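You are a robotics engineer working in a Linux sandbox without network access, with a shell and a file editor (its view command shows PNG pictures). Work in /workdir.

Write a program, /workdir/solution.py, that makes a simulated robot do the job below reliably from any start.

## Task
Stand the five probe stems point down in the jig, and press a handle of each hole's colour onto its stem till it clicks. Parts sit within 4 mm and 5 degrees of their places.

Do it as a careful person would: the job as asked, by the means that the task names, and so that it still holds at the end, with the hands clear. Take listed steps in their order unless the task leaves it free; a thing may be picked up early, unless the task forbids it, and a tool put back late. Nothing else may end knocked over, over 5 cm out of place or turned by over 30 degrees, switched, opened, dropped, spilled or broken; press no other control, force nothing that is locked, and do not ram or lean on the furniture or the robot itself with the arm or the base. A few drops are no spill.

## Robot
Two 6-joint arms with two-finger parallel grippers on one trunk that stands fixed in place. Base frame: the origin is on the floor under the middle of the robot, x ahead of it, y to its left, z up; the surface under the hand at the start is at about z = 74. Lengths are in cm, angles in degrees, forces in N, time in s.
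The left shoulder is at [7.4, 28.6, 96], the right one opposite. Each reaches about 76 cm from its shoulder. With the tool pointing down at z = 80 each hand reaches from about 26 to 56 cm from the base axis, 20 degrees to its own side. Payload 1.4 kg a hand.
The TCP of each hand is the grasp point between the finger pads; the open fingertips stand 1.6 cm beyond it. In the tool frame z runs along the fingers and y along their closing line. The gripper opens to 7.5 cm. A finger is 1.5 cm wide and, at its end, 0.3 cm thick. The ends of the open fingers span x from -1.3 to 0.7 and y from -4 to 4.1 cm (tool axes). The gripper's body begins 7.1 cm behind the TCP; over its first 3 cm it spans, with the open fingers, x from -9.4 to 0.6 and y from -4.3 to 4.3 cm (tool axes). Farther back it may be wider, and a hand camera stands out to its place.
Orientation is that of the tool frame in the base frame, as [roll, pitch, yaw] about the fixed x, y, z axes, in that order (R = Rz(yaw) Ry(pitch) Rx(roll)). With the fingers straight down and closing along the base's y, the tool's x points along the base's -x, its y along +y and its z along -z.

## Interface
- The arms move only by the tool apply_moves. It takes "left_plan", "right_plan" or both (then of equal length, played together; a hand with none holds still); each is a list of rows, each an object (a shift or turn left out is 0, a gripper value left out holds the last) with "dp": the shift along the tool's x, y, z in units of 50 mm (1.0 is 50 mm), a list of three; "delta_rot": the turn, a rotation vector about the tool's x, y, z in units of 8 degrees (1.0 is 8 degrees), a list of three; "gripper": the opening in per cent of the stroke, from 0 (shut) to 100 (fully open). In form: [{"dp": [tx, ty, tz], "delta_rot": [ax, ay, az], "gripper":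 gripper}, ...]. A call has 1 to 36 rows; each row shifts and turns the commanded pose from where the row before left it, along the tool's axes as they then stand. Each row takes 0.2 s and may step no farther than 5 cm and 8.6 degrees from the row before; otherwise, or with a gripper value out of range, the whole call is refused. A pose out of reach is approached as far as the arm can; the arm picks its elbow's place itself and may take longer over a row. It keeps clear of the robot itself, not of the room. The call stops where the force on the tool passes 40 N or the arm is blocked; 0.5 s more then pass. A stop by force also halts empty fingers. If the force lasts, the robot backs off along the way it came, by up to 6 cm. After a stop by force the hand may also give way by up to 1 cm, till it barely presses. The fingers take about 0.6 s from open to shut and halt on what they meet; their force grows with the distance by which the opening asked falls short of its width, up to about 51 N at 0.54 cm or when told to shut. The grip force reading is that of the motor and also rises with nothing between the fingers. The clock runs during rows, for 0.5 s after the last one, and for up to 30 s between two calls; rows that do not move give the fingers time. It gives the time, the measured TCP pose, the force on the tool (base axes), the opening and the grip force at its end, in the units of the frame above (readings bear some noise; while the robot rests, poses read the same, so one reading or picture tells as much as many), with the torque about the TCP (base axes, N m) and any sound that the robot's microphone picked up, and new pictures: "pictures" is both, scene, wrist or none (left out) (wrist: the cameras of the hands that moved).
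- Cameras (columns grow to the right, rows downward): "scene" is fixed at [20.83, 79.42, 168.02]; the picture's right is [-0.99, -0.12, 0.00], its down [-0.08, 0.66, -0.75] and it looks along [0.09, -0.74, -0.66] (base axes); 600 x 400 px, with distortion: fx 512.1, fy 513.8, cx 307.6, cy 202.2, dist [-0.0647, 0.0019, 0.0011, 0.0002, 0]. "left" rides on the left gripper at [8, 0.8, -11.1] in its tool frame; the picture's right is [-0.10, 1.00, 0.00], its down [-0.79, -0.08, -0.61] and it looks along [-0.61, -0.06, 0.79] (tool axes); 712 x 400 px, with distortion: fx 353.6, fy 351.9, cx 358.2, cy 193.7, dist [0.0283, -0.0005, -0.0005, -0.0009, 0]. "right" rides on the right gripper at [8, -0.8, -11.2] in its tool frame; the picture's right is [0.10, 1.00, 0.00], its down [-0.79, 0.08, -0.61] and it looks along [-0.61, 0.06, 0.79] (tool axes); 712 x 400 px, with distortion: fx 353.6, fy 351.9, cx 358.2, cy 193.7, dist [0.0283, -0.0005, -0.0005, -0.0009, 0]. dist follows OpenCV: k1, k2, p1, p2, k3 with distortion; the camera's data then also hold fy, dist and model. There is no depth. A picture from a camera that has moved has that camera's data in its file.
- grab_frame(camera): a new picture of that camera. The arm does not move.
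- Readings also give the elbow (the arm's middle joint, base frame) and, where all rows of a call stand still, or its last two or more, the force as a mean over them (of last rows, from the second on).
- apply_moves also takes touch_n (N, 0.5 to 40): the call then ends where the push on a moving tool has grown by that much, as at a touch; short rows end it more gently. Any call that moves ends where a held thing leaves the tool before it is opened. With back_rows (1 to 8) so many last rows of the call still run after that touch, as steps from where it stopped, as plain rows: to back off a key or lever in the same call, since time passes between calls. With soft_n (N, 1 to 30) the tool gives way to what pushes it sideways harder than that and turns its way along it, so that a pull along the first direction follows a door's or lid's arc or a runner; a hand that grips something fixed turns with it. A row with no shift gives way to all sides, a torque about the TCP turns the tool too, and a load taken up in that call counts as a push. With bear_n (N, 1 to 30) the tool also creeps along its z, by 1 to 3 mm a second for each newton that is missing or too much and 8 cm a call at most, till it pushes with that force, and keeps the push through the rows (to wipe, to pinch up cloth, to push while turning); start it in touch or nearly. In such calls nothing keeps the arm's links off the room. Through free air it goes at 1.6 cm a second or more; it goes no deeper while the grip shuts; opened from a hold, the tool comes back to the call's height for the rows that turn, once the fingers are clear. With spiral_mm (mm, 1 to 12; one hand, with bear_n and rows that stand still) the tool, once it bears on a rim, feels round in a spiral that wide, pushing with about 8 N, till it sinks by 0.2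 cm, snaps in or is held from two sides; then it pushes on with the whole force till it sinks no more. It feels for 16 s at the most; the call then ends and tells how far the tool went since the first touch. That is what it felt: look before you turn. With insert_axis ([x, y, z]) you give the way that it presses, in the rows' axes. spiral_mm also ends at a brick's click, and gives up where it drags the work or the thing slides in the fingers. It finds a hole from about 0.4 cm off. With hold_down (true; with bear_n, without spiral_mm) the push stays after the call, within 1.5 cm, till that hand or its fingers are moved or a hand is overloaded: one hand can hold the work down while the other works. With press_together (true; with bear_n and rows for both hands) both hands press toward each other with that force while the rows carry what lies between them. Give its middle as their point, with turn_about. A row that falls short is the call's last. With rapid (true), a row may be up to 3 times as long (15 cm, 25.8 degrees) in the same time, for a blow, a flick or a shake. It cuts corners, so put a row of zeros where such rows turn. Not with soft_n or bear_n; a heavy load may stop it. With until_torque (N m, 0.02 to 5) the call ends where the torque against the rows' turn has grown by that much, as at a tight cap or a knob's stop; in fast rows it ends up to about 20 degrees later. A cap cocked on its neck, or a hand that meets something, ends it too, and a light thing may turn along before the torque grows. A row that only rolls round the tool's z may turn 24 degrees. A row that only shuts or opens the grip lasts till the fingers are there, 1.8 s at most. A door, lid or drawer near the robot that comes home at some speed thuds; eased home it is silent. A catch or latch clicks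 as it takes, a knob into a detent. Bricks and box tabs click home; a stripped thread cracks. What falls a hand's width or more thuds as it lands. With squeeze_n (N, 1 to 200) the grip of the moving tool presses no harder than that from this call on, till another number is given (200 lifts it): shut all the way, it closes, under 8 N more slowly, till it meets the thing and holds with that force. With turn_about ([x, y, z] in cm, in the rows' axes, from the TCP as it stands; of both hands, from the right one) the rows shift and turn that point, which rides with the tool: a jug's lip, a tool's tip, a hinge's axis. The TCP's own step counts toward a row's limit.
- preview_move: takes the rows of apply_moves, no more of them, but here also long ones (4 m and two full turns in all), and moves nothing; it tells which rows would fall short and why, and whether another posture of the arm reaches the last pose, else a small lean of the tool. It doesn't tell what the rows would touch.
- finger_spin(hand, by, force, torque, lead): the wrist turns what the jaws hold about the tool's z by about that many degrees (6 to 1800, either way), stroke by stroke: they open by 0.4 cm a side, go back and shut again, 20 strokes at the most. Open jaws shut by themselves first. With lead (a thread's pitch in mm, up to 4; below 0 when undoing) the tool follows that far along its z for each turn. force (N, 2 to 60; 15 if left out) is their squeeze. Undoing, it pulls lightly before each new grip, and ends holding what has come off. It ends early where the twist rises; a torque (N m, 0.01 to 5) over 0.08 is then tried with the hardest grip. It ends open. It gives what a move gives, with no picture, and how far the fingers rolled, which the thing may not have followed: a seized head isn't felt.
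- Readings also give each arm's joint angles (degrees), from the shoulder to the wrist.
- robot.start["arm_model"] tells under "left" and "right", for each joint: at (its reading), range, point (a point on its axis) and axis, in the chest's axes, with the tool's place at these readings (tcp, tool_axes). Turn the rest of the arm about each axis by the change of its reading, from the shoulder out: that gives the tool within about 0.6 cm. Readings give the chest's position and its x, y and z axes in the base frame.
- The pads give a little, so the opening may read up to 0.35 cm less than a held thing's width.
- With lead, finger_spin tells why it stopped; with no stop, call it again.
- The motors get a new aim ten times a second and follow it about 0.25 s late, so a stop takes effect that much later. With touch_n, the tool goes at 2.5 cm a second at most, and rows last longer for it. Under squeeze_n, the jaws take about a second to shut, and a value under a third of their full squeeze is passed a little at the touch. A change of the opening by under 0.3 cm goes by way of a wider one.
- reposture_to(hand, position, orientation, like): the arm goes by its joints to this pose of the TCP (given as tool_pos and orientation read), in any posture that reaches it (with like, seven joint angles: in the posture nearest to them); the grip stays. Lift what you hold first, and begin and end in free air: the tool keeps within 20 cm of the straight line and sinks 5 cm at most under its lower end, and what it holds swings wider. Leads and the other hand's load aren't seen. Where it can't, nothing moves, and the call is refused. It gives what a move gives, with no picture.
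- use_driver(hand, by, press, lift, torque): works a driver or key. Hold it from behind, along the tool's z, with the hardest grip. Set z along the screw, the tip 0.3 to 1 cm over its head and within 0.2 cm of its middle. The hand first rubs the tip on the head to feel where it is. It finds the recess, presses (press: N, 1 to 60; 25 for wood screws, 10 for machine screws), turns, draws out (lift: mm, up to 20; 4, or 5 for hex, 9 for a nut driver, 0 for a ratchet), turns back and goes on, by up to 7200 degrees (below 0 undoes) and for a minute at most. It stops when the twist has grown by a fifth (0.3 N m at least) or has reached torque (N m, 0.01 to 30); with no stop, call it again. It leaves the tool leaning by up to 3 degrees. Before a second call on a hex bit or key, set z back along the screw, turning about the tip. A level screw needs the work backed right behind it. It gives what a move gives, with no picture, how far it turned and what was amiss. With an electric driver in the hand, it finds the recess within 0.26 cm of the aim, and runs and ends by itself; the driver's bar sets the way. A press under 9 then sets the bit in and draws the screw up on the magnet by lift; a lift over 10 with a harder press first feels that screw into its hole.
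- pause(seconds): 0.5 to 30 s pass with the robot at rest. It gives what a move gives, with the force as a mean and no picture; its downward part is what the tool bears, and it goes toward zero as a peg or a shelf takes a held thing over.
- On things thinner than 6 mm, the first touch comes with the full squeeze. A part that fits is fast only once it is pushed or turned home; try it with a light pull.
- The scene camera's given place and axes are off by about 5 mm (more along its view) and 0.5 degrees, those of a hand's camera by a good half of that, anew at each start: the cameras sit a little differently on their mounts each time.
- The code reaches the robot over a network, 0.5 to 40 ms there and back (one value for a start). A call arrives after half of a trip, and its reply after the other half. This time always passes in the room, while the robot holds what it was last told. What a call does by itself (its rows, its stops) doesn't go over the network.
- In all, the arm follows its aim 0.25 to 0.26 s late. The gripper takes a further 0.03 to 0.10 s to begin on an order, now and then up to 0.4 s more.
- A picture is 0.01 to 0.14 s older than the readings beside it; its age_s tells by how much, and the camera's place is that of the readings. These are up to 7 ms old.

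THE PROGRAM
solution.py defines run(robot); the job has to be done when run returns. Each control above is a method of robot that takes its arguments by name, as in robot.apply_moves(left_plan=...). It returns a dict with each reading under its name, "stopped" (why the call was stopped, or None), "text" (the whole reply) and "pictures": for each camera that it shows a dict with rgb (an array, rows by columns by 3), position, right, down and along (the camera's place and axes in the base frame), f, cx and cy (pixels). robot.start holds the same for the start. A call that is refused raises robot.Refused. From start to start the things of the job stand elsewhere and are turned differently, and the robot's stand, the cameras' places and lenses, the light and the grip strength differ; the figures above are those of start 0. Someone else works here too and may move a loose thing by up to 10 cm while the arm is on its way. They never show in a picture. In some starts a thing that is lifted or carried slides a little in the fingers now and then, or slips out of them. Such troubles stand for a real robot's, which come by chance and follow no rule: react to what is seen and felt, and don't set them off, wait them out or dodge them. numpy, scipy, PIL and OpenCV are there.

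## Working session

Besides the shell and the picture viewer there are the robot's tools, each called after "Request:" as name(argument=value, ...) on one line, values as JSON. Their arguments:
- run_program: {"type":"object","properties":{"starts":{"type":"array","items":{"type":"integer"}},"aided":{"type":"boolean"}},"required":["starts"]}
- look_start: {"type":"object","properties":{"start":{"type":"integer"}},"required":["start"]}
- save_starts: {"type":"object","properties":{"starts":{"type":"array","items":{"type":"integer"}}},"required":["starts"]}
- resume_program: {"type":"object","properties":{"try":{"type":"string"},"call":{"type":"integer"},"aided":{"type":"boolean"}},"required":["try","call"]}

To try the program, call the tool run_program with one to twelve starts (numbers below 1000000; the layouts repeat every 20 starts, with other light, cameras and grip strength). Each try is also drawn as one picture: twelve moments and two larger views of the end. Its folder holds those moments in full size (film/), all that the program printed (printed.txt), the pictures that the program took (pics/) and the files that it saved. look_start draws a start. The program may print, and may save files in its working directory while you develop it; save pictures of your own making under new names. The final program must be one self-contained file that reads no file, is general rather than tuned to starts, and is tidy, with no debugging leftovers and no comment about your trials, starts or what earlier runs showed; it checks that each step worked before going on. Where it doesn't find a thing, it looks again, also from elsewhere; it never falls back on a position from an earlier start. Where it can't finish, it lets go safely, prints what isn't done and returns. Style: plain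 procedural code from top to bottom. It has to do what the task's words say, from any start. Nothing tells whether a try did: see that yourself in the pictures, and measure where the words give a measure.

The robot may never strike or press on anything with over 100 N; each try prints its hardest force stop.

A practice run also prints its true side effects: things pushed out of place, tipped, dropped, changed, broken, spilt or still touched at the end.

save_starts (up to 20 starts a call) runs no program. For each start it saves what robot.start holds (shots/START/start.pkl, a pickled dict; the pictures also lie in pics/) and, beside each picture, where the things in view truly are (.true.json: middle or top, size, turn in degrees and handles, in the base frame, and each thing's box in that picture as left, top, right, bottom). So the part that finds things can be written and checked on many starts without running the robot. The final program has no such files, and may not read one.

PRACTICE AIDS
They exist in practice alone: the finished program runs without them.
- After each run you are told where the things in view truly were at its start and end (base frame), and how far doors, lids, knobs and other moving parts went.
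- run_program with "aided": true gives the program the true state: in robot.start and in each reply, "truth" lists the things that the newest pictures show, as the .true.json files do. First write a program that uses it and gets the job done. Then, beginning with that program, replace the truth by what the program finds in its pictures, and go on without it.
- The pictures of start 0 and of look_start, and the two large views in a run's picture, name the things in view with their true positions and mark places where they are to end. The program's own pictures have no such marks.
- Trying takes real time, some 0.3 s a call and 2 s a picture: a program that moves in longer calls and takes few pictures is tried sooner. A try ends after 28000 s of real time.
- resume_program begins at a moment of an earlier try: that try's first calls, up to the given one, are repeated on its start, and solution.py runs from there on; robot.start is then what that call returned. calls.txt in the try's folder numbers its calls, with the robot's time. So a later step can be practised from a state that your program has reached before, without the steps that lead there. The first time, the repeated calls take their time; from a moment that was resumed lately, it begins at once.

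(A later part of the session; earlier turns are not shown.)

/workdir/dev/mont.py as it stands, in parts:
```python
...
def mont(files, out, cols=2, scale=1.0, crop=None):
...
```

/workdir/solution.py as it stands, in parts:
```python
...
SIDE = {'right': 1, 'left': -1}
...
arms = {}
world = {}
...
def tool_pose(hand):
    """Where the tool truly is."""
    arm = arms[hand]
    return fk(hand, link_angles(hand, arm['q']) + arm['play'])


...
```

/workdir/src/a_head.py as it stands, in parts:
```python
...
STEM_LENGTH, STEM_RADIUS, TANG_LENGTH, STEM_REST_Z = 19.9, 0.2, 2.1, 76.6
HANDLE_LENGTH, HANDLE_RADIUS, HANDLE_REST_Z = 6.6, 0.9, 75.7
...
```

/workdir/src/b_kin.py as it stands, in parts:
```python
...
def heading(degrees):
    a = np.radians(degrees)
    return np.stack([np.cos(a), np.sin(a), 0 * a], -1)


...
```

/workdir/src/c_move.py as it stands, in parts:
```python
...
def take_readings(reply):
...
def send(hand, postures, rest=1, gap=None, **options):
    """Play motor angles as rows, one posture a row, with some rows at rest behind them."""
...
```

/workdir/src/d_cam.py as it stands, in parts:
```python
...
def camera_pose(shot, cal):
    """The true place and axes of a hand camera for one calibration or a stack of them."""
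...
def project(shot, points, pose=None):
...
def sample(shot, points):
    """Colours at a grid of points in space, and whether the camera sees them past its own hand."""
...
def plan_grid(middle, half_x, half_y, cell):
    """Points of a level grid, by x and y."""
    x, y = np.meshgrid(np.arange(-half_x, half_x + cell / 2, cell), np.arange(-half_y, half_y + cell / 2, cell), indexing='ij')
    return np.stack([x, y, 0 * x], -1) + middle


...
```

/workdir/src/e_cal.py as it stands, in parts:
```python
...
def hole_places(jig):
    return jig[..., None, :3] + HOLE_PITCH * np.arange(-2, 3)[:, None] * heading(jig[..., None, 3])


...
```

```bash
cd /workdir && cat src/c_move.py src/d_cam.py
```

```text
# ---------------------------------------------------------------- moving

def take_readings(reply):
    for hand, arm in arms.items():
        R = Rotation.from_euler('xyz', reply[hand + '_orientation'], degrees=True).as_matrix()
        q = ik(hand, np.array(reply[hand + '_tool_pos'], float), R)
        if np.isnan(q).any():
            q = np.delete(reply[hand + '_joint angles'], 2)
        arm['play'] = np.clip(arm['play'] - (q - arm.get('q', q)), -PLAY, PLAY)
        arm.update(q=q, gap=reply[hand + '_finger_gap'], force=np.array(reply[hand + '_ft_force']))
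    return reply


def send(hand, postures, rest=1, gap=None, **options):
    """Play motor angles as rows, one posture a row, with some rows at rest behind them."""
    arm = arms[hand]
    p, R = fk(hand, np.vstack([arm['aim'], *postures]))
    rows = [{'dp': (R[k].T @ (p[k + 1] - p[k]) / 5).tolist(), 'delta_rot': (turn_vector(R[k].T @ R[k + 1]) / 8).tolist()}
            for k in range(len(postures))] + [{'dp': [0, 0, 0]} for _ in range(rest)]
    if gap is not None:
        rows[0]['gripper'] = float(np.clip(gap / 7.5 * 100, 0, 100))
    for first in range(0, len(rows), 36):
        reply = take_readings(world['robot'].apply_moves(**{hand + '_plan': rows[first:first + 36]}, **options))
        if reply['stopped']:
            arm['aim'] = arm['q']
            return reply
    if len(postures):
        arm['aim'] = postures[-1]
    return reply


def between(hand, start, end, step=3.0):
    """Postures from start to end, close enough together for one row each."""
    p, R = fk(hand, np.linspace(start, end, 21))
    turns = np.linalg.norm(turn_vector(np.swapaxes(R[:-1], 1, 2) @ R[1:]), axis=1)
    longest = max(np.linalg.norm(np.diff(p, axis=0), axis=1).max() / step, turns.max() / (2.4 * step))
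    return np.linspace(start, end, int(20 * longest) + 2)[1:]


def route(hand, start, goal):
    """Corners of a free way from one posture to another."""
    def free(a, b):
        path = np.linspace(a, b, int(abs(b - a).max() / 2.5) + 2)
        from_ends = np.minimum(abs(path - start).max(1) / 8 + at_ends[0], abs(path - goal).max(1) / 8 + at_ends[1])
        return (clearance(hand, path) >= np.minimum(2.0, from_ends - 0.3)).all()

    at_ends = clearance(hand, np.array([start, goal]))
    if free(start, goal):
        return [goal]
    rng = np.random.default_rng(0)
    vias = start + rng.uniform(0, 1, (900, 1)) * (goal - start) + rng.normal(size=(900, 6)) * rng.uniform(3, 30, (900, 1))
    vias = vias[(joint_margin(vias) > 5) & (clearance(hand, vias) > 2.5)]
    vias = vias[np.argsort(np.linalg.norm(vias - start, axis=1) + np.linalg.norm(vias - goal, axis=1))][:150]
    leaving, arriving = [], []
    for via in vias:
        out, home = free(start, via), free(via, goal)
        if out and home:
            return [via, goal]
        leaving += [via] * int(out)
        arriving += [via] * int(home)
    for first in leaving[:10]:
        for second in arriving[:10]:
            if free(first, second):
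                return [first, second, goal]
    raise Stuck('no free way for the %s arm' % hand)


def travel(hand, goal, gap=None, checked=True):
    """Go to a posture through free air."""
    arm = arms[hand]
    for _ in range(3):
        corners = [arm['aim']] + (route(hand, arm['q'], goal) if checked else [goal])
        reply = send(hand, np.vstack([between(hand, a, b) for a, b in zip(corners, corners[1:])]), 2, gap)
        if abs(arm['q'] - goal).max() < 4 and not reply['stopped']:
            return
        arm['aim'] = send(hand, [], 3) and arm['q']
    raise Stuck('the %s arm does not get where it is sent' % hand)


def glide(hand, p, R, step=1.0, rest=1, **options):
    """Go straight to a true pose, keeping the lead that the command has over the soft arm."""
    arm = arms[hand]
    p0, R0 = tool_pose(hand)
    spin = turn_vector(R0.T @ R)
    n = int(max(np.linalg.norm(p - p0) / step, np.linalg.norm(spin) / (2 * step))) + 1
    share = np.arange(1, n + 1)[:, None] / n
    path = motor_angles(hand, p0 + share * (p - p0), R0 @ turn(share * spin))
    lead = np.clip(arm['aim'] - arm['q'], -2, 2) - arm['play']
    if joint_margin(path + lead).min() < 0:
        raise Stuck('a pose is out of reach of the %s arm' % hand)
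    first = between(hand, arm['aim'], path[0] + lead)
    return send(hand, np.vstack([first, path[1:] + lead]), rest, **options)


def settle(hand, p, R, within=0.1, point=np.zeros(3), tries=10):
    """Bring the tool to a true pose, nudging the command till a point of the tool is near enough."""
    for _ in range(tries):
        p0, R0 = tool_pose(hand)
        miss = (p + R @ point - p0 - R0 @ point) * [1, 1, 0.6]
        if np.linalg.norm(miss) < within and np.linalg.norm(turn_vector(R0.T @ R)) < 0.5 + 4 * within:
            return True
        if glide(hand, p, R)['stopped']:
            break
    return False


def set_gap(hand, gap, **options):
    return send(hand, [], 3, gap, **options)


# ---------------------------------------------------------------- cameras

def camera_pose(shot, cal):
    """The true place and axes of a hand camera for one calibration or a stack of them."""
    hand, q = shot['hand'], shot['q']
    p0, R0 = fk(hand, q)
    p, R = fk(hand, q + shot['play'] + joint_error(hand, q, cal))
    mount = R0.T @ (shot['read_at'] - p0) + cal[..., 10:13]
    return p + (R @ mount[..., None])[..., 0], R @ turn(cal[..., 13:16]) @ R0.T @ shot['read_axes']


def look(hand):
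    """A picture from a hand's camera, with the camera's true pose and a mask of what the hand leaves free."""
    picture = take_readings(world['robot'].grab_frame(camera=hand))['pictures'][hand]
    arm = arms[hand]
    shot = {'hand': hand, 'q': arm['q'], 'play': arm['play'], 'gap': arm['gap'], 'rgb': picture['rgb'].astype(np.float32),
            'focal': np.array([picture['f'], picture['fy']]), 'centre': np.array([picture['cx'], picture['cy']]),
            'dist': np.array(picture['dist'], float), 'read_at': np.array(picture['position'], float),
            'read_axes': np.column_stack([picture['right'], picture['down'], picture['along']])}
    shot['at'], shot['axes'] = camera_pose(shot, arm['cal'])
    shot['free'] = np.ones(shot['rgb'].shape[:2], np.uint8)
    p, R = tool_pose(hand)
    half = arm['gap'] / 2
    finger = np.array([(0.8, 0, 1.7), (0.8, 0.4, 1.7), (-1.3, 0, 1.7), (0.9, 2.9, -6.5), (0.9, 0, -7.1), (-9.4, 0, -7.1), (0.9, 2.9, -8.5)])
    body = np.array([(0.9, y, z) for y in (-5.2, 5.2) for z in (-6.7, -9)])
    for corners in ((finger + [0, half, 0]), (finger + [0, half, 0]) * [1, -1, 1], body):
        cv2.fillConvexPoly(shot['free'], cv2.convexHull(project(shot, p + corners @ R.T).round().astype(np.int32)), 0)
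    shot['free'] = cv2.erode(shot['free'], np.ones((7, 7), np.uint8), borderValue=0).astype(np.float32)
    return shot


def project(shot, points, pose=None):
    at, axes = pose or (shot['at'], shot['axes'])
    c = (points - at) @ axes
    x, y = (np.clip(c[..., k] / np.maximum(c[..., 2], 0.1), -2, 2) for k in (0, 1))
    k1, k2, p1, p2, k3 = shot['dist']
    r2 = x * x + y * y
    radial = 1 + r2 * (k1 + r2 * (k2 + r2 * k3))
    bent = [x * radial + 2 * p1 * x * y + p2 * (r2 + 2 * x * x), y * radial + 2 * p2 * x * y + p1 * (r2 + 2 * y * y)]
    return np.stack(bent, -1) * shot['focal'] + shot['centre']


def sample(shot, points):
    """Colours at a grid of points in space, and whether the camera sees them past its own hand."""
    uv = project(shot, points).astype(np.float32)
    flat = uv.reshape(-1, uv.shape[-2], 2)
    colours = cv2.remap(shot['rgb'], flat, None, cv2.INTER_LINEAR, borderMode=cv2.BORDER_REPLICATE)
    seen = cv2.remap(shot['free'], flat, None, cv2.INTER_NEAREST)
    return colours.reshape(points.shape), seen.reshape(points.shape[:-1]) > 0


def plan_grid(middle, half_x, half_y, cell):
    """Points of a level grid, by x and y."""
    x, y = np.meshgrid(np.arange(-half_x, half_x + cell / 2, cell), np.arange(-half_y, half_y + cell / 2, cell), indexing='ij')
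    return np.stack([x, y, 0 * x], -1) + middle


def peaks(score, least, apart):
    """Indices of the local maxima of a map, best first."""
    found = np.argwhere((score >= cv2.dilate(score, np.ones((apart, apart), np.uint8))) & (score > least))
    return found[np.argsort(-score[tuple(found.T)])]


def vertex(before, top, after):
    """Offset of a parabola's top from the middle one of three samples."""
    return np.clip((after - before) / (2 * np.maximum(2 * top - before - after, 1e-6)), -1, 1)


def viewing_poses(hand, target, headings, dips, distances, rolls=(0,), aside=20):
    """Reachable, free postures in which the camera sees the target `aside` degrees off the fingers' direction."""
    choice = np.stack(np.meshgrid(headings, dips, distances, rolls, indexing='ij'), -1).reshape(-1, 4).astype(float)
    sight = mix(heading(choice[:, 0]), -UP, choice[:, 1])
    below = mix(heading(choice[:, 0]), -UP, choice[:, 1] + 90)
    below = mix(below, np.cross(sight, below), choice[:, 3])
    R = frame(mix(sight, below, np.float64(aside)), below)
    q = motor_angles(hand, target - choice[:, 2:3] * sight - R @ [8, 0, -11.1], R)
    good = joint_margin(q) > 5
    good[good] = clearance(hand, q[good]) > 2.5
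    return q[good], choice[good]
```

```bash
cd /workdir && cat src/e_cal.py dev/rec.py dev/e4.py dev/mont.py
```

```text
# ---------------------------------------------------------------- the jig and the calibration

def colour_name(rgb):
    """Name of a colour given as a share of white."""
    if np.ptp(rgb) < 0.13:
        return 'black'
    hue = np.degrees(np.arctan2(np.sqrt(3) * (rgb[1] - rgb[2]), 2 * rgb[0] - rgb[1] - rgb[2]))
    return COLOURS[int(np.argmin(abs((hue - np.array([0, 47, 135, 215]) + 180) % 360 - 180)))]


def find_rings(shot, middle, half_x, half_y):
    """Coloured rings at the height of the jig's top, as (colour, place)."""
    cell = 0.08
    grid = plan_grid(np.r_[middle[:2], JIG_Z], half_x, half_y, cell)
    view, seen = sample(shot, grid)
    radius = np.linalg.norm(plan_grid(np.zeros(3), 1.6, 1.6, cell), axis=-1)
    window = ((radius > 0.55) & (radius < 1.6)).astype(np.float32)
    band = np.clip(0.5 + np.minimum(radius - RING_RADII[0], RING_RADII[1] - radius) / 0.2, 0, 1)
    pattern = (window * (np.average(band, weights=window) - band)).astype(np.float32)
    low = view.min(-1) / 255
    spread = cv2.filter2D(low * low, -1, window) - cv2.filter2D(low, -1, window) ** 2 / window.sum()
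    score = cv2.filter2D(low, -1, pattern) / np.linalg.norm(pattern) / np.sqrt(np.maximum(spread, 0) + 0.02 ** 2 * window.sum())
    whole = cv2.erode(seen.astype(np.uint8), (radius < 1.55).astype(np.uint8), borderValue=0) > 0
    whole[:21], whole[-21:], whole[:, :21], whole[:, -21:] = False, False, False, False
    rings = []
    for i, j in peaks(score, 0.6, 21):
        if whole[i, j]:
            patch = view[i - 20:i + 21, j - 20:j + 21]
            white = np.median(patch[(radius > 1.45) & (radius < 1.7)], axis=0)
            shift = [vertex(*score[i - 1:i + 2, j]), vertex(*score[i, j - 1:j + 2]), 0]
            rings.append((colour_name(np.median(patch[band > 0.9], axis=0) / np.maximum(white, 1)), grid[i, j] + cell * np.array(shift)))
    return rings


def find_jig():
    """Look over the bench till five rings of different colours show in an even row."""
    for hand, x, y in (('right', 50, -5), ('right', 55, -12), ('right', 45, 2), ('left', 50, 0), ('left', 55, 12), ('right', 45, -20)):
        sight = unit([0.62, -0.05 * SIDE[hand], -0.78])
        R = frame(mix(sight, np.cross(np.cross(UP, sight), sight), np.float64(20)), -heading(0.0))
        goal = motor_angles(hand, np.array([x, y, JIG_Z]) - 36 * sight - R @ [8, 0, -11.1], R)
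        if joint_margin(goal) < 2:
            continue
        travel(hand, goal, checked=False)
        shot = look(hand)
        rings = find_rings(shot, np.array([x, y]), 16, 32)
        for _, first in rings:
            for _, last in rings:
                if abs(np.linalg.norm(last - first) / (4 * HOLE_PITCH) - 1) < 0.15 and last[1] > first[1]:
                    row = [min(rings, key=lambda ring: np.linalg.norm(ring[1] - at)) for at in np.linspace(first, last, 5)]
                    even = np.linalg.norm(np.array([at for _, at in row]) - np.linspace(first, last, 5), axis=1).max() < 0.6
                    if even and sorted(name for name, _ in row) == sorted(COLOURS):
                        world['jig'] = np.r_[(first + last) / 2, np.degrees(np.arctan2(*(last - first)[1::-1]))]
                        world['holes'] = [{'colour': name, 'at': at, 'top': None, 'capped': False} for name, at in row]
                        note_rings(shot, row)
                        return hand
        travel(hand, TUCKED, checked=False)
    raise Stuck('the jig is not to be seen')


def hole_places(jig):
    return jig[..., None, :3] + HOLE_PITCH * np.arange(-2, 3)[:, None] * heading(jig[..., None, 3])


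def note_rings(shot, rings):
    """Keep those rings of a picture that fit the jig as a group, and calibrate anew."""
    index = {hole['colour']: k for k, hole in enumerate(world['holes'])}
    off = np.array([at - world['holes'][index[name]]['at'] for name, at in rings]).reshape(-1, 3)
    apart = np.linalg.norm(off[:, None] - off, axis=-1)
    if len(rings) > 1:
        group = apart[np.argmax((apart < 1.6).sum(1))] < 1.6
        chosen = {index[name]: at for (name, at), good in list(zip(rings, group))[::-1] if good}
        if len(chosen) > 1:
            record = {key: value for key, value in shot.items() if key not in ('rgb', 'free')}
            world['sightings'].append((record, list(chosen), project(shot, np.array(list(chosen.values())))))
            calibrate()


def calibrate():
    """Fit both arms' errors and the jig's place to all sightings of the rings."""
    n = len(CAL_USUAL)
    usual = np.r_[CAL_USUAL, CAL_USUAL, world['jig'][:2], JIG_Z, world['jig'][3]]
    spread = np.r_[CAL_SPREAD, CAL_SPREAD, 10, 10, 0.08, 20]
    x = np.r_[arms['right']['cal'], arms['left']['cal'], world['jig']]
    nudges = np.vstack([np.zeros(n + 4), 1e-3 * np.eye(n + 4)])
    for round_ in range(4):
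        H, g = np.diag(spread ** -2.0), (usual - x) / spread ** 2
        for shot, which, pixels in world['sightings']:
            used = np.r_[np.arange(n) + n * (shot['hand'] == 'left'), 2 * n:2 * n + 4]
            trial = x[used] + nudges
            at, axes = camera_pose(shot, trial[:, :n])
            uv = project(shot, hole_places(trial[:, n:])[:, which], (at[:, None], axes)).reshape(len(trial), -1)
            J, miss = (uv[1:] - uv[0]).T / 1e-3, pixels.ravel() - uv[0]
            weight = np.linalg.inv(0.06 ** 2 * J[:, :6] @ J[:, :6].T + 0.2 ** 2 * np.eye(len(miss)))
            if round_ > 1:
                weight /= 1 + miss @ weight @ miss / (4 * len(miss))
            H[np.ix_(used, used)] += J.T @ weight @ J
            g[used] += J.T @ weight @ miss
        x = x + np.linalg.solve(H, g)
    arms['right']['cal'], arms['left']['cal'], world['jig'] = x[:n], x[n:2 * n], x[2 * n:]
    for hole, at in zip(world['holes'], hole_places(world['jig'])):
        hole['at'] = at


def survey_jig(hand, count=12):
    """Show the rings to a hand's camera from postures as unlike each other as can be."""
    headings = -SIDE[hand] * np.arange(-90, 51, 14)
    options = np.vstack([viewing_poses(hand, hole['at'], headings, (30, 42, 55, 68, 80), (20, 26, 33), np.arange(-90, 91, 30))[0]
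                         for hole in world['holes'][1:4]])
    options = options[(clearance(hand, options) > 4.5) & (abs(options[:, 4] - 90) < 55)]
    if len(options) < count:
        raise Stuck('the %s hand cannot look at the jig' % hand)
    chosen = [options[np.argmin(np.linalg.norm(options - np.median(options, axis=0), axis=1))]]
    while len(chosen) < count:
        unlike = np.linalg.norm((options[:, None] - np.array(chosen)) * [1.5, 1.5, 1, 1, 1.3, 0.6], axis=-1).min(1)
        chosen.append(options[np.argmax(unlike)])
    goal = chosen.pop(0)
    while goal is not None:
        travel(hand, goal)
        shot = look(hand)
        note_rings(shot, find_rings(shot, world['jig'], 9, 18))
        goal = chosen.pop(int(np.argmin([abs(q - goal).max() for q in chosen]))) if chosen else None
    if sum(shot['hand'] == hand for shot, _, _ in world['sightings']) < count // 2:
        raise Stuck('the %s camera sees too little of the jig' % hand)


def begin(robot):
    """Tuck the arms in, find the jig and calibrate both arms on it."""
    world.update(robot=robot, holes=[], sightings=[])
    for hand in SIDE:
        arms[hand] = {'cal': CAL_USUAL.copy(), 'play': np.zeros(6), 'holds': None}
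    take_readings(robot.start)
    for hand in ('left', 'right'):
        arms[hand]['aim'] = arms[hand]['q']
        travel(hand, np.r_[arms[hand]['q'][0], TUCKED[1:]], 7.5, checked=False)
        travel(hand, TUCKED, checked=False)
    first = find_jig()
    for hand in (first, OTHER[first]):
        survey_jig(hand)
        travel(hand, TUCKED)


import pickle, time
np.set_printoptions(precision=2, suppress=True, linewidth=200)
LOG = []
_look = look
def look(hand):
    s = _look(hand)
    LOG.append(dict(s, rgb=s['rgb'].astype(np.uint8), free=s['free'].astype(np.uint8), truth=world.get('truth'), n=world.get('n'), tool={h: tool_pose(h) for h in SIDE},
                    holds={h: (dict(arms[h]['holds']) if arms[h]['holds'] else None) for h in SIDE}))
    s['id'] = len(LOG) - 1
    return s
_take = take_readings
def take_readings(reply):
    if reply.get('truth'): world['truth'] = reply['truth']
    world['t'] = reply['t']; world['n'] = world.get('n', -1) + 1; world['reply'] = reply
    if reply.get('stopped'): print('   STOP', world['n'], reply['stopped'])
    for line in reply['text'].split('\n'):
        if 'sound' in line or 'heard' in line: print('   SOUND', world['n'], line)
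    return _take(reply)
def dump():
    pickle.dump(dict(log=LOG, arms=arms, world={k: v for k, v in world.items() if k not in ('robot', 'reply')}), open('log.pkl', 'wb'))
def run(robot):
    try:
        t0=time.process_time()
        begin(robot)
        print('cpu',time.process_time()-t0,'t',world['t'],'jig',world['jig'],[h['colour'] for h in world['holes']])
        for h in SIDE: print(h,arms[h]['cal'])
        print([ (s['hand'][0],len(w),round(float(np.abs(project(s,hole_places(world['jig'])[w],camera_pose(s,arms[s['hand']]['cal']))-px).max()),1)) for s,w,px in world['sightings']])
        for hand,dy in (('right',-12),('left',12)):
          for hd in (0,40):
            tgt=np.array([world['jig'][0]-15,world['jig'][1]+dy,76])
            q,c=viewing_poses(hand,tgt,np.arange(-60,61,10)+hd*SIDE[hand],(55,65,75),(30,34),(0,),aside=33)
            k=np.argmin(abs(c[:,0]-hd*SIDE[hand])+abs(c[:,1]-70)); print(c[k])
            travel(hand,q[k]); look(hand)
          travel(hand,TUCKED)
    finally:
        dump()
import sys, cv2, numpy as np
def mont(files, out, cols=2, scale=1.0, crop=None):
    ims=[]
    for f in files:
        im = cv2.imread(f) if isinstance(f,str) else f
        if crop: im = im[crop[1]:crop[3], crop[0]:crop[2]]
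        im = cv2.resize(im,None,fx=scale,fy=scale,interpolation=cv2.INTER_CUBIC if scale>1 else cv2.INTER_AREA)
        if isinstance(f,str): cv2.putText(im,f.split('/')[-1][:-4],(4,14),0,0.5,(0,255,255),1)
        ims.append(im)
    H=max(i.shape[0] for i in ims); W=max(i.shape[1] for i in ims)
    ims=[cv2.copyMakeBorder(i,0,H-i.shape[0],0,W-i.shape[1],0) for i in ims]
    while len(ims)%cols: ims.append(np.zeros_like(ims[0]))
    cv2.imwrite(out,np.vstack([np.hstack(ims[i:i+cols]) for i in range(0,len(ims),cols)]))
if __name__=='__main__':
    a=sys.argv[1:]
    crop=None
    if a[0].startswith('crop='): crop=[int(v) for v in a[0][5:].split(',')]; a=a[1:]
    mont(a[3:],a[0],int(a[1]),float(a[2]),crop)
```

Request:
run_program(starts=[0,11], aided=true)

```text
start 0: the program crashed; ended at 11 s after 6 calls; force stops 0; side effects: none; picture: runs/006_start0/film.png
truly, at the start (base frame, cm): probe stem middle [23.5, -21.4, 76.6], turned 90.0 degrees; probe stem middle [27.1, -21.6, 76.6], turned 90.0 degrees; probe stem middle [30.7, -21.8, 76.6], turned 90.0 degrees; probe stem middle [34.3, -21.4, 76.6], turned 90.0 degrees; probe stem middle [37.9, -21.6, 76.6], turned 90.0 degrees; red handle middle [36.0, 5.2, 75.7], turned 102.0 degrees; yellow handle middle [29.2, 2.9, 75.7], turned 102.0 degrees; green handle middle [39.4, 6.4, 75.7], turned 102.0 degrees; blue handle middle [25.8, 1.8, 75.7], turned 102.0 degrees; black handle middle [32.6, 4.1, 75.7], turned 102.0 degrees; handle board middle [32.6, 4.1, 74.5], turned -71.0 degrees; red hose plug middle [25.2, 14.9, 74.7], turned 90.0 degrees; blue hose plug middle [33.8, 14.9, 74.7], turned 90.0 degrees; stem rest middle [30.7, -21.6, 75.4], turned -90.0 degrees; yellow hose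 plug middle [29.5, 18.9, 74.7], turned 90.0 degrees; green hose plug middle [38.1, 18.9, 74.7], turned 90.0 degrees
truly, at the end (base frame, cm): probe stem middle [23.5, -21.4, 76.6], turned 90.0 degrees; probe stem middle [27.1, -21.6, 76.6], turned 90.0 degrees; probe stem middle [30.7, -21.8, 76.6], turned 90.0 degrees; probe stem middle [34.3, -21.4, 76.6], turned 90.0 degrees; probe stem middle [37.9, -21.6, 76.6], turned 90.0 degrees; red handle middle [36.0, 5.2, 75.7], turned 102.0 degrees; yellow handle middle [29.2, 2.9, 75.7], turned 102.0 degrees; green handle middle [39.4, 6.4, 75.7], turned 102.0 degrees; blue handle middle [25.8, 1.8, 75.7], turned 102.0 degrees; black handle middle [32.6, 4.1, 75.7], turned 102.0 degrees; yellow hose plug middle [29.5, 18.9, 74.7], turned 90.0 degrees; red hose plug middle [25.2, 14.9, 74.7], turned 90.0 degrees; handle board middle [32.6, 4.1, 74.5], turned -71.0 degrees; blue hose plug middle [33.8, 14.9, 74.7], turned 90.0 degrees; green hose plug middle [38.1, 18.9, 74.7], turned 90.0 degrees; stem rest middle [30.7, -21.6, 75.4], turned -90.0 degrees
Traceback (most recent call last):
  File "solution.py", line 534, in run
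    begin(robot)
    ~~~~~^^^^^^^
  File "solution.py", line 505, in begin
    first = find_jig()
  File "solution.py", line 413, in find_jig
    shot = look(hand)
  File "solution.py", line 516, in look
    s = _look(hand)
  File "solution.py", line 302, in look
    picture = take_readings(world['robot'].grab_frame(camera=hand))['pictures'][hand]
              ~~~~~~~~~~~~~^^^^^^^^^^^^^^^^^^^^^^^^^^^^^^^^^^^^^^^^
  File "solution.py", line 524, in take_readings
    world['t'] = reply['t']; world['n'] = world.get('n', -1) + 1; world['reply'] = reply
                 ~~~~~^^^^^
KeyError: 't'

start 11: the program crashed; ended at 12 s after 6 calls; force stops 0; side effects: none; picture: runs/006_start11/film.png
truly, at the start (base frame, cm): probe stem middle [34.2, -16.1, 76.6], turned 118.0 degrees; probe stem middle [37.5, -14.6, 76.6], turned 118.0 degrees; probe stem middle [40.7, -13.1, 76.6], turned 118.0 degrees; probe stem middle [43.7, -11.0, 76.6], turned 118.0 degrees; probe stem middle [47.0, -9.5, 76.6], turned 118.0 degrees; red handle middle [42.4, 14.3, 75.7], turned 83.0 degrees; yellow handle middle [35.2, 14.5, 75.7], turned 83.0 degrees; green handle middle [46.0, 14.3, 75.7], turned 83.0 degrees; blue handle middle [31.6, 14.5, 75.7], turned 83.0 degrees; black handle middle [38.8, 14.4, 75.7], turned 83.0 degrees; yellow hose plug middle [34.5, 33.9, 74.7], turned 90.0 degrees; red hose plug middle [30.2, 29.9, 74.7], turned 90.0 degrees; blue hose plug middle [38.8, 29.9, 74.7], turned 90.0 degrees; green hose plug middle [43.1, 33.9, 74.7], turned 90.0 degrees; handle board middle [38.8, 14.4, 74.5], turned -91.0 degrees
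truly, at the end (base frame, cm): probe stem middle [34.2, -16.1, 76.6], turned 118.0 degrees; probe stem middle [37.5, -14.6, 76.6], turned 118.0 degrees; probe stem middle [40.7, -13.1, 76.6], turned 118.0 degrees; probe stem middle [43.7, -11.0, 76.6], turned 118.0 degrees; probe stem middle [47.0, -9.5, 76.6], turned 118.0 degrees; red handle middle [42.4, 14.3, 75.7], turned 83.0 degrees; yellow handle middle [35.2, 14.5, 75.7], turned 83.0 degrees; green handle middle [46.0, 14.3, 75.7], turned 83.0 degrees; blue handle middle [31.6, 14.5, 75.7], turned 83.0 degrees; black handle middle [38.8, 14.4, 75.7], turned 83.0 degrees; red hose plug middle [30.2, 29.9, 74.7], turned 90.0 degrees; stem rest middle [40.7, -12.9, 75.4], turned -62.0 degrees; yellow hose plug middle [34.5, 33.9, 74.7], turned 90.0 degrees; blue hose plug middle [38.8, 29.9, 74.7], turned 90.0 degrees; handle board middle [38.8, 14.4, 74.5], turned -91.0 degrees; green hose plug middle [43.1, 33.9, 74.7], turned 90.0 degrees
Traceback (most recent call last):
  File "solution.py", line 534, in run
    begin(robot)
    ~~~~~^^^^^^^
  File "solution.py", line 505, in begin
    first = find_jig()
  File "solution.py", line 413, in find_jig
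    shot = look(hand)
  File "solution.py", line 516, in look
    s = _look(hand)
  File "solution.py", line 302, in look
    picture = take_readings(world['robot'].grab_frame(camera=hand))['pictures'][hand]
              ~~~~~~~~~~~~~^^^^^^^^^^^^^^^^^^^^^^^^^^^^^^^^^^^^^^^^
  File "solution.py", line 524, in take_readings
    world['t'] = reply['t']; world['n'] = world.get('n', -1) + 1; world['reply'] = reply
                 ~~~~~^^^^^
KeyError: 't'
```

```bash
cd /workdir && python3 -c "
import pickle
s=pickle.load(open('shots/0/start.pkl','rb'))
for k,v in s.items():
    if k=='pictures':
        for c,p in v.items(): print(c,{a:b for a,b in p.items() if a!='rgb'})
    elif k not in('text','arm_model'): print(k,v)
"; cat runs/006_start0/calls.txt | cut -c1-200; ls runs/006_start0 runs/006_start0/pics
```

```text
stopped None
t 0.0
left_tool_pos [26.99, 3.86, 97.83]
left_orientation [-179.8, 0.4, 179.3]
left_ft_force [-0.6, -0.6, 0.0]
left_ft_torque [0.02, 0.0, 0.01]
left_finger_gap 7.51
left_grasp_force 0.1
left_joint angles [46.0, 20.1, 0.0, 81.1, 78.4, 90.2, 45.3]
left_elbow [13.69, 22.02, 120.77]
right_tool_pos [29.33, -26.41, 101.71]
right_orientation [179.5, -0.1, -179.8]
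right_ft_force [0.3, -0.4, -0.4]
right_ft_torque [-0.01, 0.0, -0.02]
right_finger_gap 7.51
right_grasp_force 0.0
right_joint angles [7.2, 2.2, 0.0, 94.0, 83.9, 89.5, 6.9]
right_elbow [8.99, -29.59, 122.4]
chest position [-0.01, 0.01, 95.99]
chest axes [[1.0, -0.0004, 0.0], [0.0004, 1.0, 0.0], [0.0, 0.0, 1.0]]
scene {'position': array([ 20.83,  79.42, 168.02]), 'right': array([-0.9922, -0.125 ,  0.    ]), 'down': array([-0.0831,  0.6594, -0.7472]), 'along': array([ 0.0934, -0.7413, -0.6646]), 'f': 512.1, 'cx': 307.6, 'cy': 202.2, 'fy': 513.8, 'dist': array([-0.0647,  0.0019,  0.0011,  0.0002,  0.    ]), 'model': 'radial', 'age_s': 0.037}
right {'position': array([ 21.37, -27.27, 112.92]), 'right': array([-0.1016,  0.9948,  0.0072]), 'down': array([0.7884, 0.0762, 0.6105]), 'along': array([ 0.6068,  0.0677, -0.792 ]), 'f': 353.6, 'cx': 358.2, 'cy': 193.7, 'fy': 351.9, 'dist': array([ 0.0283, -0.0005, -0.0005, -0.0009,  0.    ]), 'model': 'radial', 'age_s': 0.046}
left {'position': array([ 18.89,   4.82, 108.91]), 'right': array([ 0.1101,  0.9939, -0.0039]), 'down': array([ 0.7824, -0.0843,  0.6171]), 'along': array([ 0.613 , -0.071 , -0.7869]), 'f': 353.6, 'cx': 358.2, 'cy': 193.7, 'fy': 351.9, 'dist': array([ 0.0283, -0.0005, -0.0005, -0.0009,  0.    ]), 'model': 'radial', 'age_s': 0.036}
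1 2.4 s apply_moves
2 4.5 s apply_moves
3 6.2 s apply_moves
4 7.4 s apply_moves
5 10.8 s apply_moves
6 10.8 s grab_frame
runs/006_start0:
calls.txt
film
film.png
log.pkl
pics
printed.txt
solution.py

runs/006_start0/pics:
000_left.json
000_left.png
000_right.json
000_right.png
000_scene.json
000_scene.png
007_right.json
007_right.png
```

```bash
cd /workdir && python3 - <<'E'
s=open('src/d_cam.py').read()
s=s.replace("picture = take_readings(world['robot'].grab_frame(camera=hand))['pictures'][hand]","picture = world['robot'].grab_frame(camera=hand)['pictures'][hand]")
open('src/d_cam.py','w').write(s)
s=open('src/c_move.py').read()
s=s.replace("        arm['aim'] = send(hand, [], 3) and arm['q']\n","        send(hand, [], 3)\n        arm['aim'] = arm['q']\n")
open('src/c_move.py','w').write(s)
E
cat > dev/rec.py <<'E'


import pickle, time
np.set_printoptions(precision=2, suppress=True, linewidth=200)
LOG = []
TRACE = []
class Spy:
    def __init__(self, robot):
        self.robot = robot; self.start = robot.start; self.Refused = robot.Refused
        world['n'] = 0; world['t'] = robot.start.get('t', 0)
        if robot.start.get('truth'): world['truth'] = robot.start['truth']
    def __getattr__(self, name):
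        def call(**kw):
            reply = getattr(self.robot, name)(**kw)
            world['n'] += 1
            if reply.get('truth'): world['truth'] = reply['truth']
            if 't' in reply:
                world['t'] = reply['t']; world['reply'] = reply
                TRACE.append((world['n'], {k: v for k, v in kw.items() if 'plan' not in k}, {k: v for k, v in reply.items() if k not in ('pictures', 'truth')}))
            if reply.get('stopped'): print('   STOP', world['n'], reply['stopped'])
            for line in reply['text'].split('\n'):
                if 'sound' in line.lower() or 'heard' in line or 'click' in line: print('   SOUND', world['n'], line)
            return reply
        return call
_look = look
def look(hand):
    s = _look(hand)
    s['id'] = len(LOG)
    LOG.append(dict(s, rgb=s['rgb'].astype(np.uint8), free=s['free'].astype(np.uint8), truth=world.get('truth'), n=world.get('n'), tool={h: tool_pose(h) for h in SIDE},
                    holds={h: (dict(arms[h]['holds']) if arms[h]['holds'] else None) for h in SIDE}))
    return s
_begin = begin
def begin(robot):
    return _begin(Spy(robot))
def state():
    return dict(arms=arms, world={k: v for k, v in world.items() if k not in ('robot', 'reply')})
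def dump():
    pickle.dump(dict(log=LOG, trace=TRACE, **state()), open('log.pkl', 'wb'))
E
cat > build.sh <<'E'
#!/bin/bash
cd /workdir; cat src/[a-y]_*.py dev/rec.py "$@" > solution.py; python3 -m py_compile solution.py
E
chmod +x build.sh; ./build.sh dev/e4.py
```

```text
(no output)
```

Request:
run_program(starts=[0,11], aided=true)

```text
start 0: the program ran to its end; ended at 122 s after 72 calls; force stops 0; side effects: none; picture: runs/007_start0/film.png
truly, at the start (base frame, cm): probe stem middle [23.5, -21.4, 76.6], turned 90.0 degrees; probe stem middle [27.1, -21.6, 76.6], turned 90.0 degrees; probe stem middle [30.7, -21.8, 76.6], turned 90.0 degrees; probe stem middle [34.3, -21.4, 76.6], turned 90.0 degrees; probe stem middle [37.9, -21.6, 76.6], turned 90.0 degrees; red handle middle [36.0, 5.2, 75.7], turned 102.0 degrees; yellow handle middle [29.2, 2.9, 75.7], turned 102.0 degrees; green handle middle [39.4, 6.4, 75.7], turned 102.0 degrees; blue handle middle [25.8, 1.8, 75.7], turned 102.0 degrees; black handle middle [32.6, 4.1, 75.7], turned 102.0 degrees; handle board middle [32.6, 4.1, 74.5], turned -71.0 degrees; red hose plug middle [25.2, 14.9, 74.7], turned 90.0 degrees; blue hose plug middle [33.8, 14.9, 74.7], turned 90.0 degrees; stem rest middle [30.7, -21.6, 75.4], turned -90.0 degrees; yellow hose plug middle [29.5, 18.9, 74.7], turned 90.0 degrees; green hose plug middle [38.1, 18.9, 74.7], turned 90.0 degrees
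truly, at the end (base frame, cm): probe stem middle [23.5, -21.4, 76.6], turned 90.0 degrees; probe stem middle [27.1, -21.6, 76.6], turned 90.0 degrees; probe stem middle [30.7, -21.8, 76.6], turned 90.0 degrees; probe stem middle [34.3, -21.4, 76.6], turned 90.0 degrees; probe stem middle [37.9, -21.6, 76.6], turned 90.0 degrees; red handle middle [36.0, 5.2, 75.7], turned 102.0 degrees; yellow handle middle [29.2, 2.9, 75.7], turned 102.0 degrees; green handle middle [39.4, 6.4, 75.7], turned 102.0 degrees; blue handle middle [25.8, 1.8, 75.7], turned 102.0 degrees; black handle middle [32.6, 4.1, 75.7], turned 102.0 degrees; stem rest middle [30.7, -21.6, 75.4], turned -90.0 degrees; yellow hose plug middle [29.5, 18.9, 74.7], turned 90.0 degrees; red hose plug middle [25.2, 14.9, 74.7], turned 90.0 degrees; blue hose plug middle [33.8, 14.9, 74.7], turned 90.0 degrees; green hose plug middle [38.1, 18.9, 74.7], turned 90.0 degrees; handle board middle [32.6, 4.1, 74.5], turned -71.0 degrees
cpu 4.560211964 t 107.0 jig [ 47.37 -10.7   79.37  88.92] ['black', 'blue', 'green', 'yellow', 'red']
right [-1.57 -0.16 -0.21  1.78 -1.4  -0.77  0.71  0.32  1.01  1.86  0.17  0.22  0.13  0.25 -0.06 -0.06]
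left [ 1.11 -0.3  -0.25 -0.45  0.79  1.77  0.48  0.22  0.72  2.41  0.32 -0.31  0.2  -0.07 -0.37  0.04]
[('r', 5, 0.5), ('r', 3, 0.9), ('r', 3, 1.0), ('r', 3, 1.3), ('r', 3, 1.1), ('r', 3, 0.4), ('r', 2, 1.6), ('r', 4, 1.3), ('r', 3, 0.3), ('r', 2, 1.7), ('r', 5, 1.6), ('r', 4, 0.4), ('r', 2, 1.0), ('l', 4, 0.4), ('l', 4, 0.5), ('l', 2, 0.8), ('l', 3, 0.3), ('l', 5, 1.0), ('l', 5, 0.9), ('l', 4, 1.1), ('l', 5, 1.3), ('l', 2, 1.1), ('l', 4, 0.2), ('l', 4, 1.1), ('l', 3, 0.3)]
[ 0. 65. 30.  0.]
[40. 65. 30.  0.]
[ 0. 65. 30.  0.]
[-40.  65.  30.   0.]

start 11: the program ran to its end; ended at 110 s after 66 calls; force stops 0; side effects: none; picture: runs/007_start11/film.png
truly, at the start (base frame, cm): probe stem middle [34.2, -16.1, 76.6], turned 118.0 degrees; probe stem middle [37.5, -14.6, 76.6], turned 118.0 degrees; probe stem middle [40.7, -13.1, 76.6], turned 118.0 degrees; probe stem middle [43.7, -11.0, 76.6], turned 118.0 degrees; probe stem middle [47.0, -9.5, 76.6], turned 118.0 degrees; red handle middle [42.4, 14.3, 75.7], turned 83.0 degrees; yellow handle middle [35.2, 14.5, 75.7], turned 83.0 degrees; green handle middle [46.0, 14.3, 75.7], turned 83.0 degrees; blue handle middle [31.6, 14.5, 75.7], turned 83.0 degrees; black handle middle [38.8, 14.4, 75.7], turned 83.0 degrees; yellow hose plug middle [34.5, 33.9, 74.7], turned 90.0 degrees; red hose plug middle [30.2, 29.9, 74.7], turned 90.0 degrees; blue hose plug middle [38.8, 29.9, 74.7], turned 90.0 degrees; green hose plug middle [43.1, 33.9, 74.7], turned 90.0 degrees; handle board middle [38.8, 14.4, 74.5], turned -91.0 degrees
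truly, at the end (base frame, cm): probe stem middle [34.2, -16.1, 76.6], turned 118.0 degrees; probe stem middle [37.5, -14.6, 76.6], turned 118.0 degrees; probe stem middle [40.7, -13.1, 76.6], turned 118.0 degrees; probe stem middle [43.7, -11.0, 76.6], turned 118.0 degrees; probe stem middle [47.0, -9.5, 76.6], turned 118.0 degrees; red handle middle [42.4, 14.3, 75.7], turned 83.0 degrees; yellow handle middle [35.2, 14.5, 75.7], turned 83.0 degrees; green handle middle [46.0, 14.3, 75.7], turned 83.0 degrees; blue handle middle [31.6, 14.5, 75.7], turned 83.0 degrees; black handle middle [38.8, 14.4, 75.7], turned 83.0 degrees; red hose plug middle [30.2, 29.9, 74.7], turned 90.0 degrees; yellow hose plug middle [34.5, 33.9, 74.7], turned 90.0 degrees; blue hose plug middle [38.8, 29.9, 74.7], turned 90.0 degrees; handle board middle [38.8, 14.4, 74.5], turned -91.0 degrees; green hose plug middle [43.1, 33.9, 74.7], turned 90.0 degrees; stem rest middle [40.7, -12.9, 75.4], turned -62.0 degrees
cpu 4.102903211 t 95.4 jig [52.36  5.63 79.29 90.71] ['black', 'blue', 'green', 'yellow', 'red']
right [ 0.65 -0.14 -0.12  0.16 -0.25  2.04  0.51  0.28  0.79  2.1   0.16 -0.19  0.03  0.    0.05  0.06]
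left [-0.65 -0.54  0.3   1.78  0.24  0.6   0.55  0.1   0.73  1.68 -0.41 -0.43  0.05  0.15 -0.15  0.08]
[('r', 5, 0.4), ('r', 5, 1.2), ('r', 3, 1.3), ('r', 3, 2.3), ('r', 5, 0.4), ('r', 5, 0.6), ('r', 5, 0.6), ('r', 2, 4.6), ('r', 5, 1.3), ('r', 3, 0.3), ('r', 4, 0.7), ('r', 3, 1.0), ('r', 3, 2.3), ('l', 3, 0.4), ('l', 3, 0.7), ('l', 5, 1.0), ('l', 4, 1.3), ('l', 4, 1.0), ('l', 4, 0.5), ('l', 3, 2.4), ('l', 2, 0.8), ('l', 4, 0.5), ('l', 3, 0.3), ('l', 3, 1.0), ('l', 3, 0.9)]
[ 0. 65. 30.  0.]
[40. 65. 30.  0.]
[ 0. 65. 30.  0.]
[-40.  65.  30.   0.]
```

```bash
cd /workdir && cat > dev/lib.py <<'E'
import glob, pickle, sys
import numpy as np, cv2
for f in sorted(glob.glob('/workdir/src/[a-y]_*.py')):
    exec(compile(open(f).read(), f, 'exec'), globals())
np.set_printoptions(precision=2, suppress=True, linewidth=200)
sys.path.insert(0,'/workdir/dev')
from mont import mont
def load(run):
    d=pickle.load(open(glob.glob(f'/workdir/runs/{run}*/log.pkl')[0],'rb'))
    arms.clear(); arms.update(d['arms']); world.clear(); world.update(d['world'])
    return d
def shot_of(s, recal=False):
    s=dict(s, rgb=s['rgb'].astype(np.float32), free=s['free'].astype(np.float32))
    if recal: s['at'],s['axes']=camera_pose(s,arms[s['hand']]['cal'])
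    return s
def bgr(s, mask=False):
    im=np.clip(s['rgb'],0,255).astype(np.uint8)[...,::-1].copy()
    if mask:
        c,_=cv2.findContours((s['free']>0).astype(np.uint8),cv2.RETR_LIST,cv2.CHAIN_APPROX_NONE); cv2.drawContours(im,c,-1,(255,0,255),1)
    return im
def dot(im,uv,col=(0,0,255),r=2,k=1):
    for u in np.reshape(uv,(-1,2)): cv2.circle(im,tuple(int(round(((a+0.5)*k-0.5)*16)) for a in u),int(r*16),col,1,cv2.LINE_AA,4)
def label(im,t): cv2.putText(im,str(t),(4,14),0,0.5,(0,255,255),1); return im
E
cat > dev/t8.py <<'E'
from lib import *
d=load(sys.argv[1]); ims=[]
for s in d['log'][-4:]:
    s=shot_of(s,True); im=bgr(s,True)
    for t in s['truth']:
        c=np.array(t['centre'])
        if t['name']=='probe stem' or t['name'].endswith('handle'):
            L=STEM_LENGTH if 'stem' in t['name'] else HANDLE_LENGTH
            dot(im,project(s,c+np.array([[-.5],[.5]])*L*heading(np.float64(t['yaw']))))
    dot(im,project(s,hole_places(world['jig'])))
    ims.append(im)
mont(ims,'/workdir/v/a.png',2,1)
E
cd dev && python3 t8.py 007_start0
```

```text
(no output)
```

View /workdir/v/a.png

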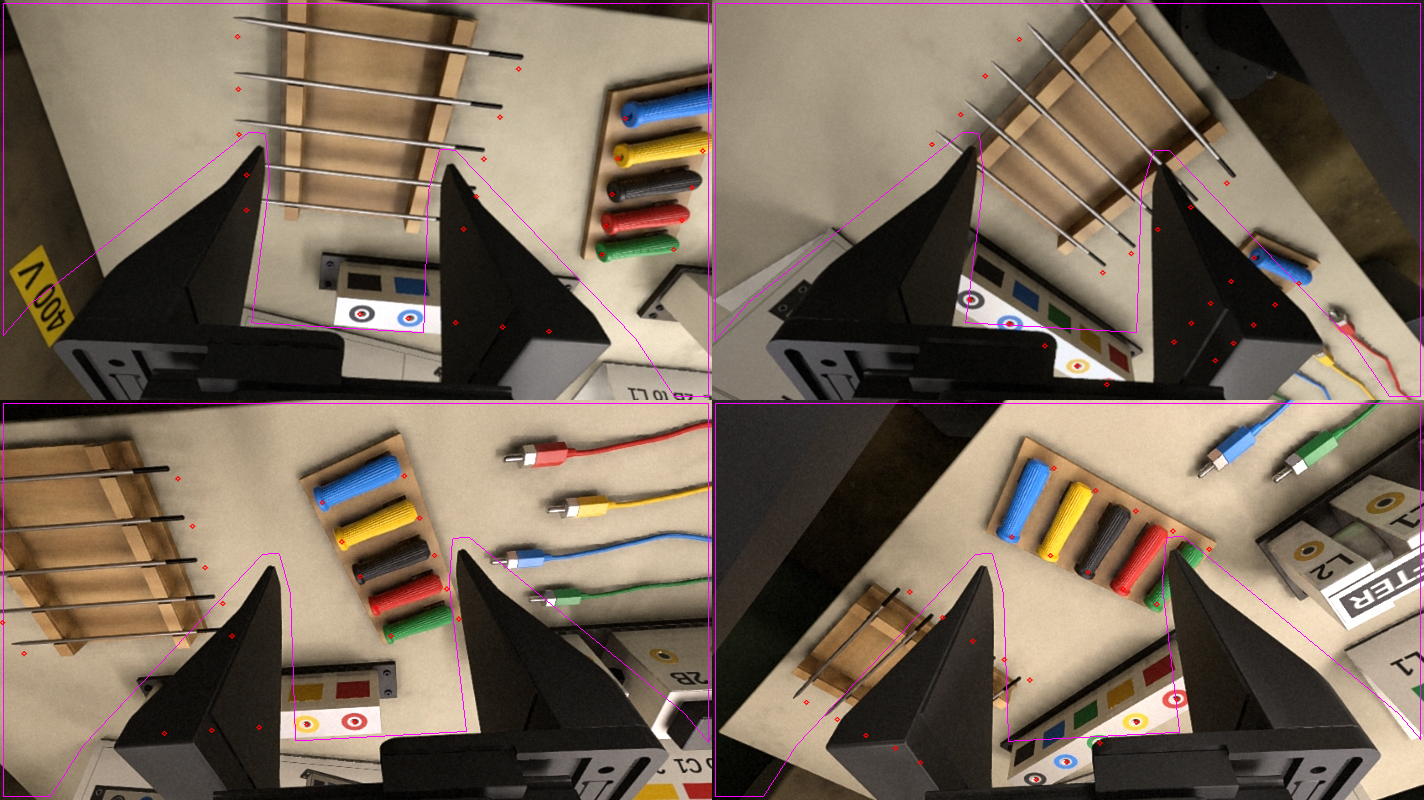

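```bash
cd /workdir/dev && cat > t9.py <<'E'
from lib import *
ims=[]
for run in ('007_start0','007_start11'):
    d=load(run)
    tr=[t for t in d['log'][-1]['truth']+d['log'][-4]['truth'] if t['name']=='stem rest'][0]
    best=[]
    for s in d['log']:
        s=shot_of(s,True)
        g=plan_grid(np.r_[tr['centre'][:2],76.6],12,14,0.07)
        v,seen=sample(s,g)
        best.append((seen.mean(),(v*seen[...,None])[::-1,::-1,::-1].astype(np.uint8)))
    best.sort(key=lambda b:-b[0])
    ims+=[b[1] for b in best[:4]]
mont(ims,'/workdir/v/a.png',4,1)
E
python3 t9.py
```

```text
(no output)
```

View /workdir/v/a.png

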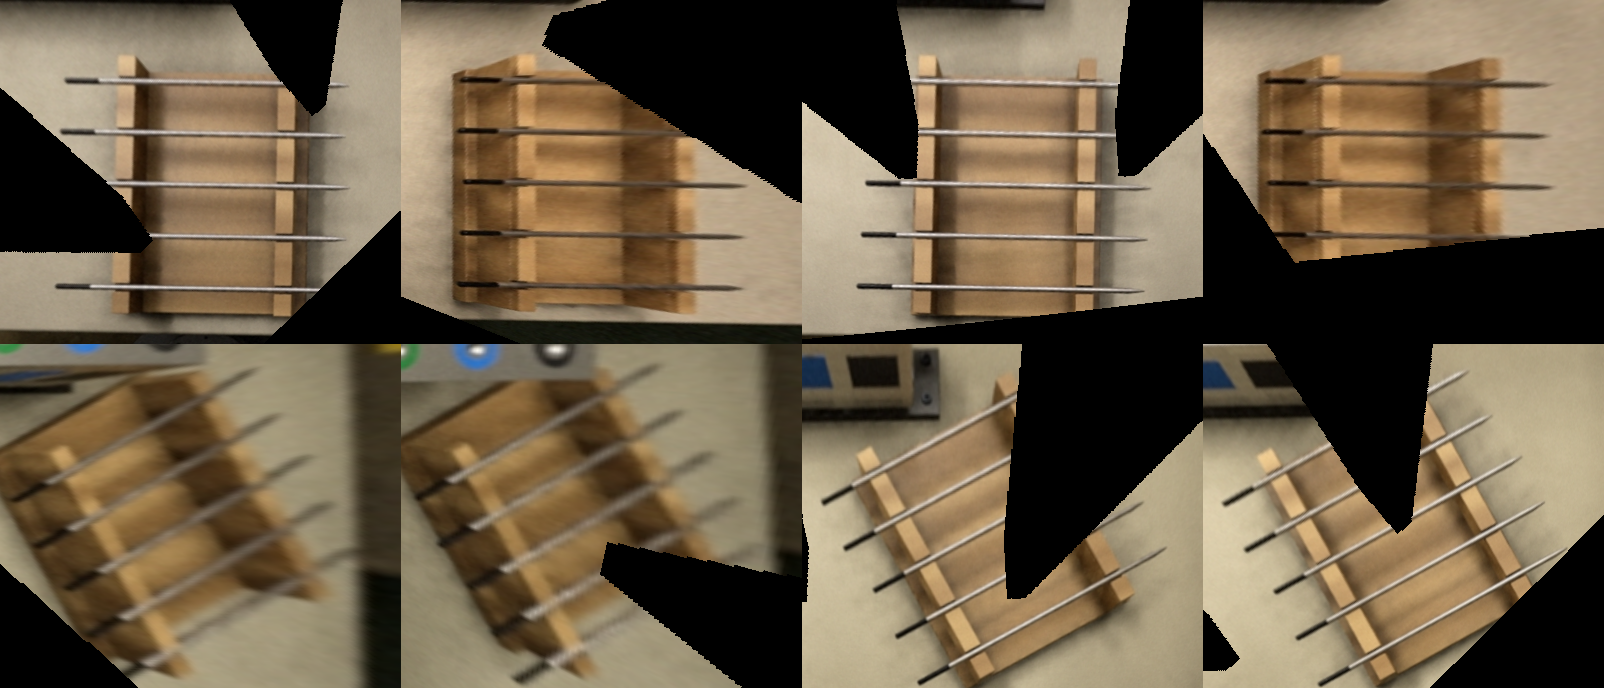

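```bash
cd /workdir/dev && cat > t9.py <<'E'
from lib import *
ims=[]
for run in ('007_start0','007_start11'):
    d=load(run)
    tr=[t for s in d['log'] for t in s['truth'] if t['name']=='handle board'][0]
    best=[]
    for s in d['log']:
        s=shot_of(s,True)
        g=plan_grid(np.r_[tr['centre'][:2],75.7],10,7,0.03)
        v,seen=sample(s,g)
        dist=np.linalg.norm(s['at']-tr['centre'])
        best.append((seen.mean()*(s['at'][2]-75)/dist**2,(v*seen[...,None])[::-1,::-1,::-1].astype(np.uint8)))
    best.sort(key=lambda b:-b[0])
    ims+=[b[1] for b in best[:2]]
mont(ims,'/workdir/v/a.png',4,0.9)
E
python3 t9.py
```

```text
(no output)
```

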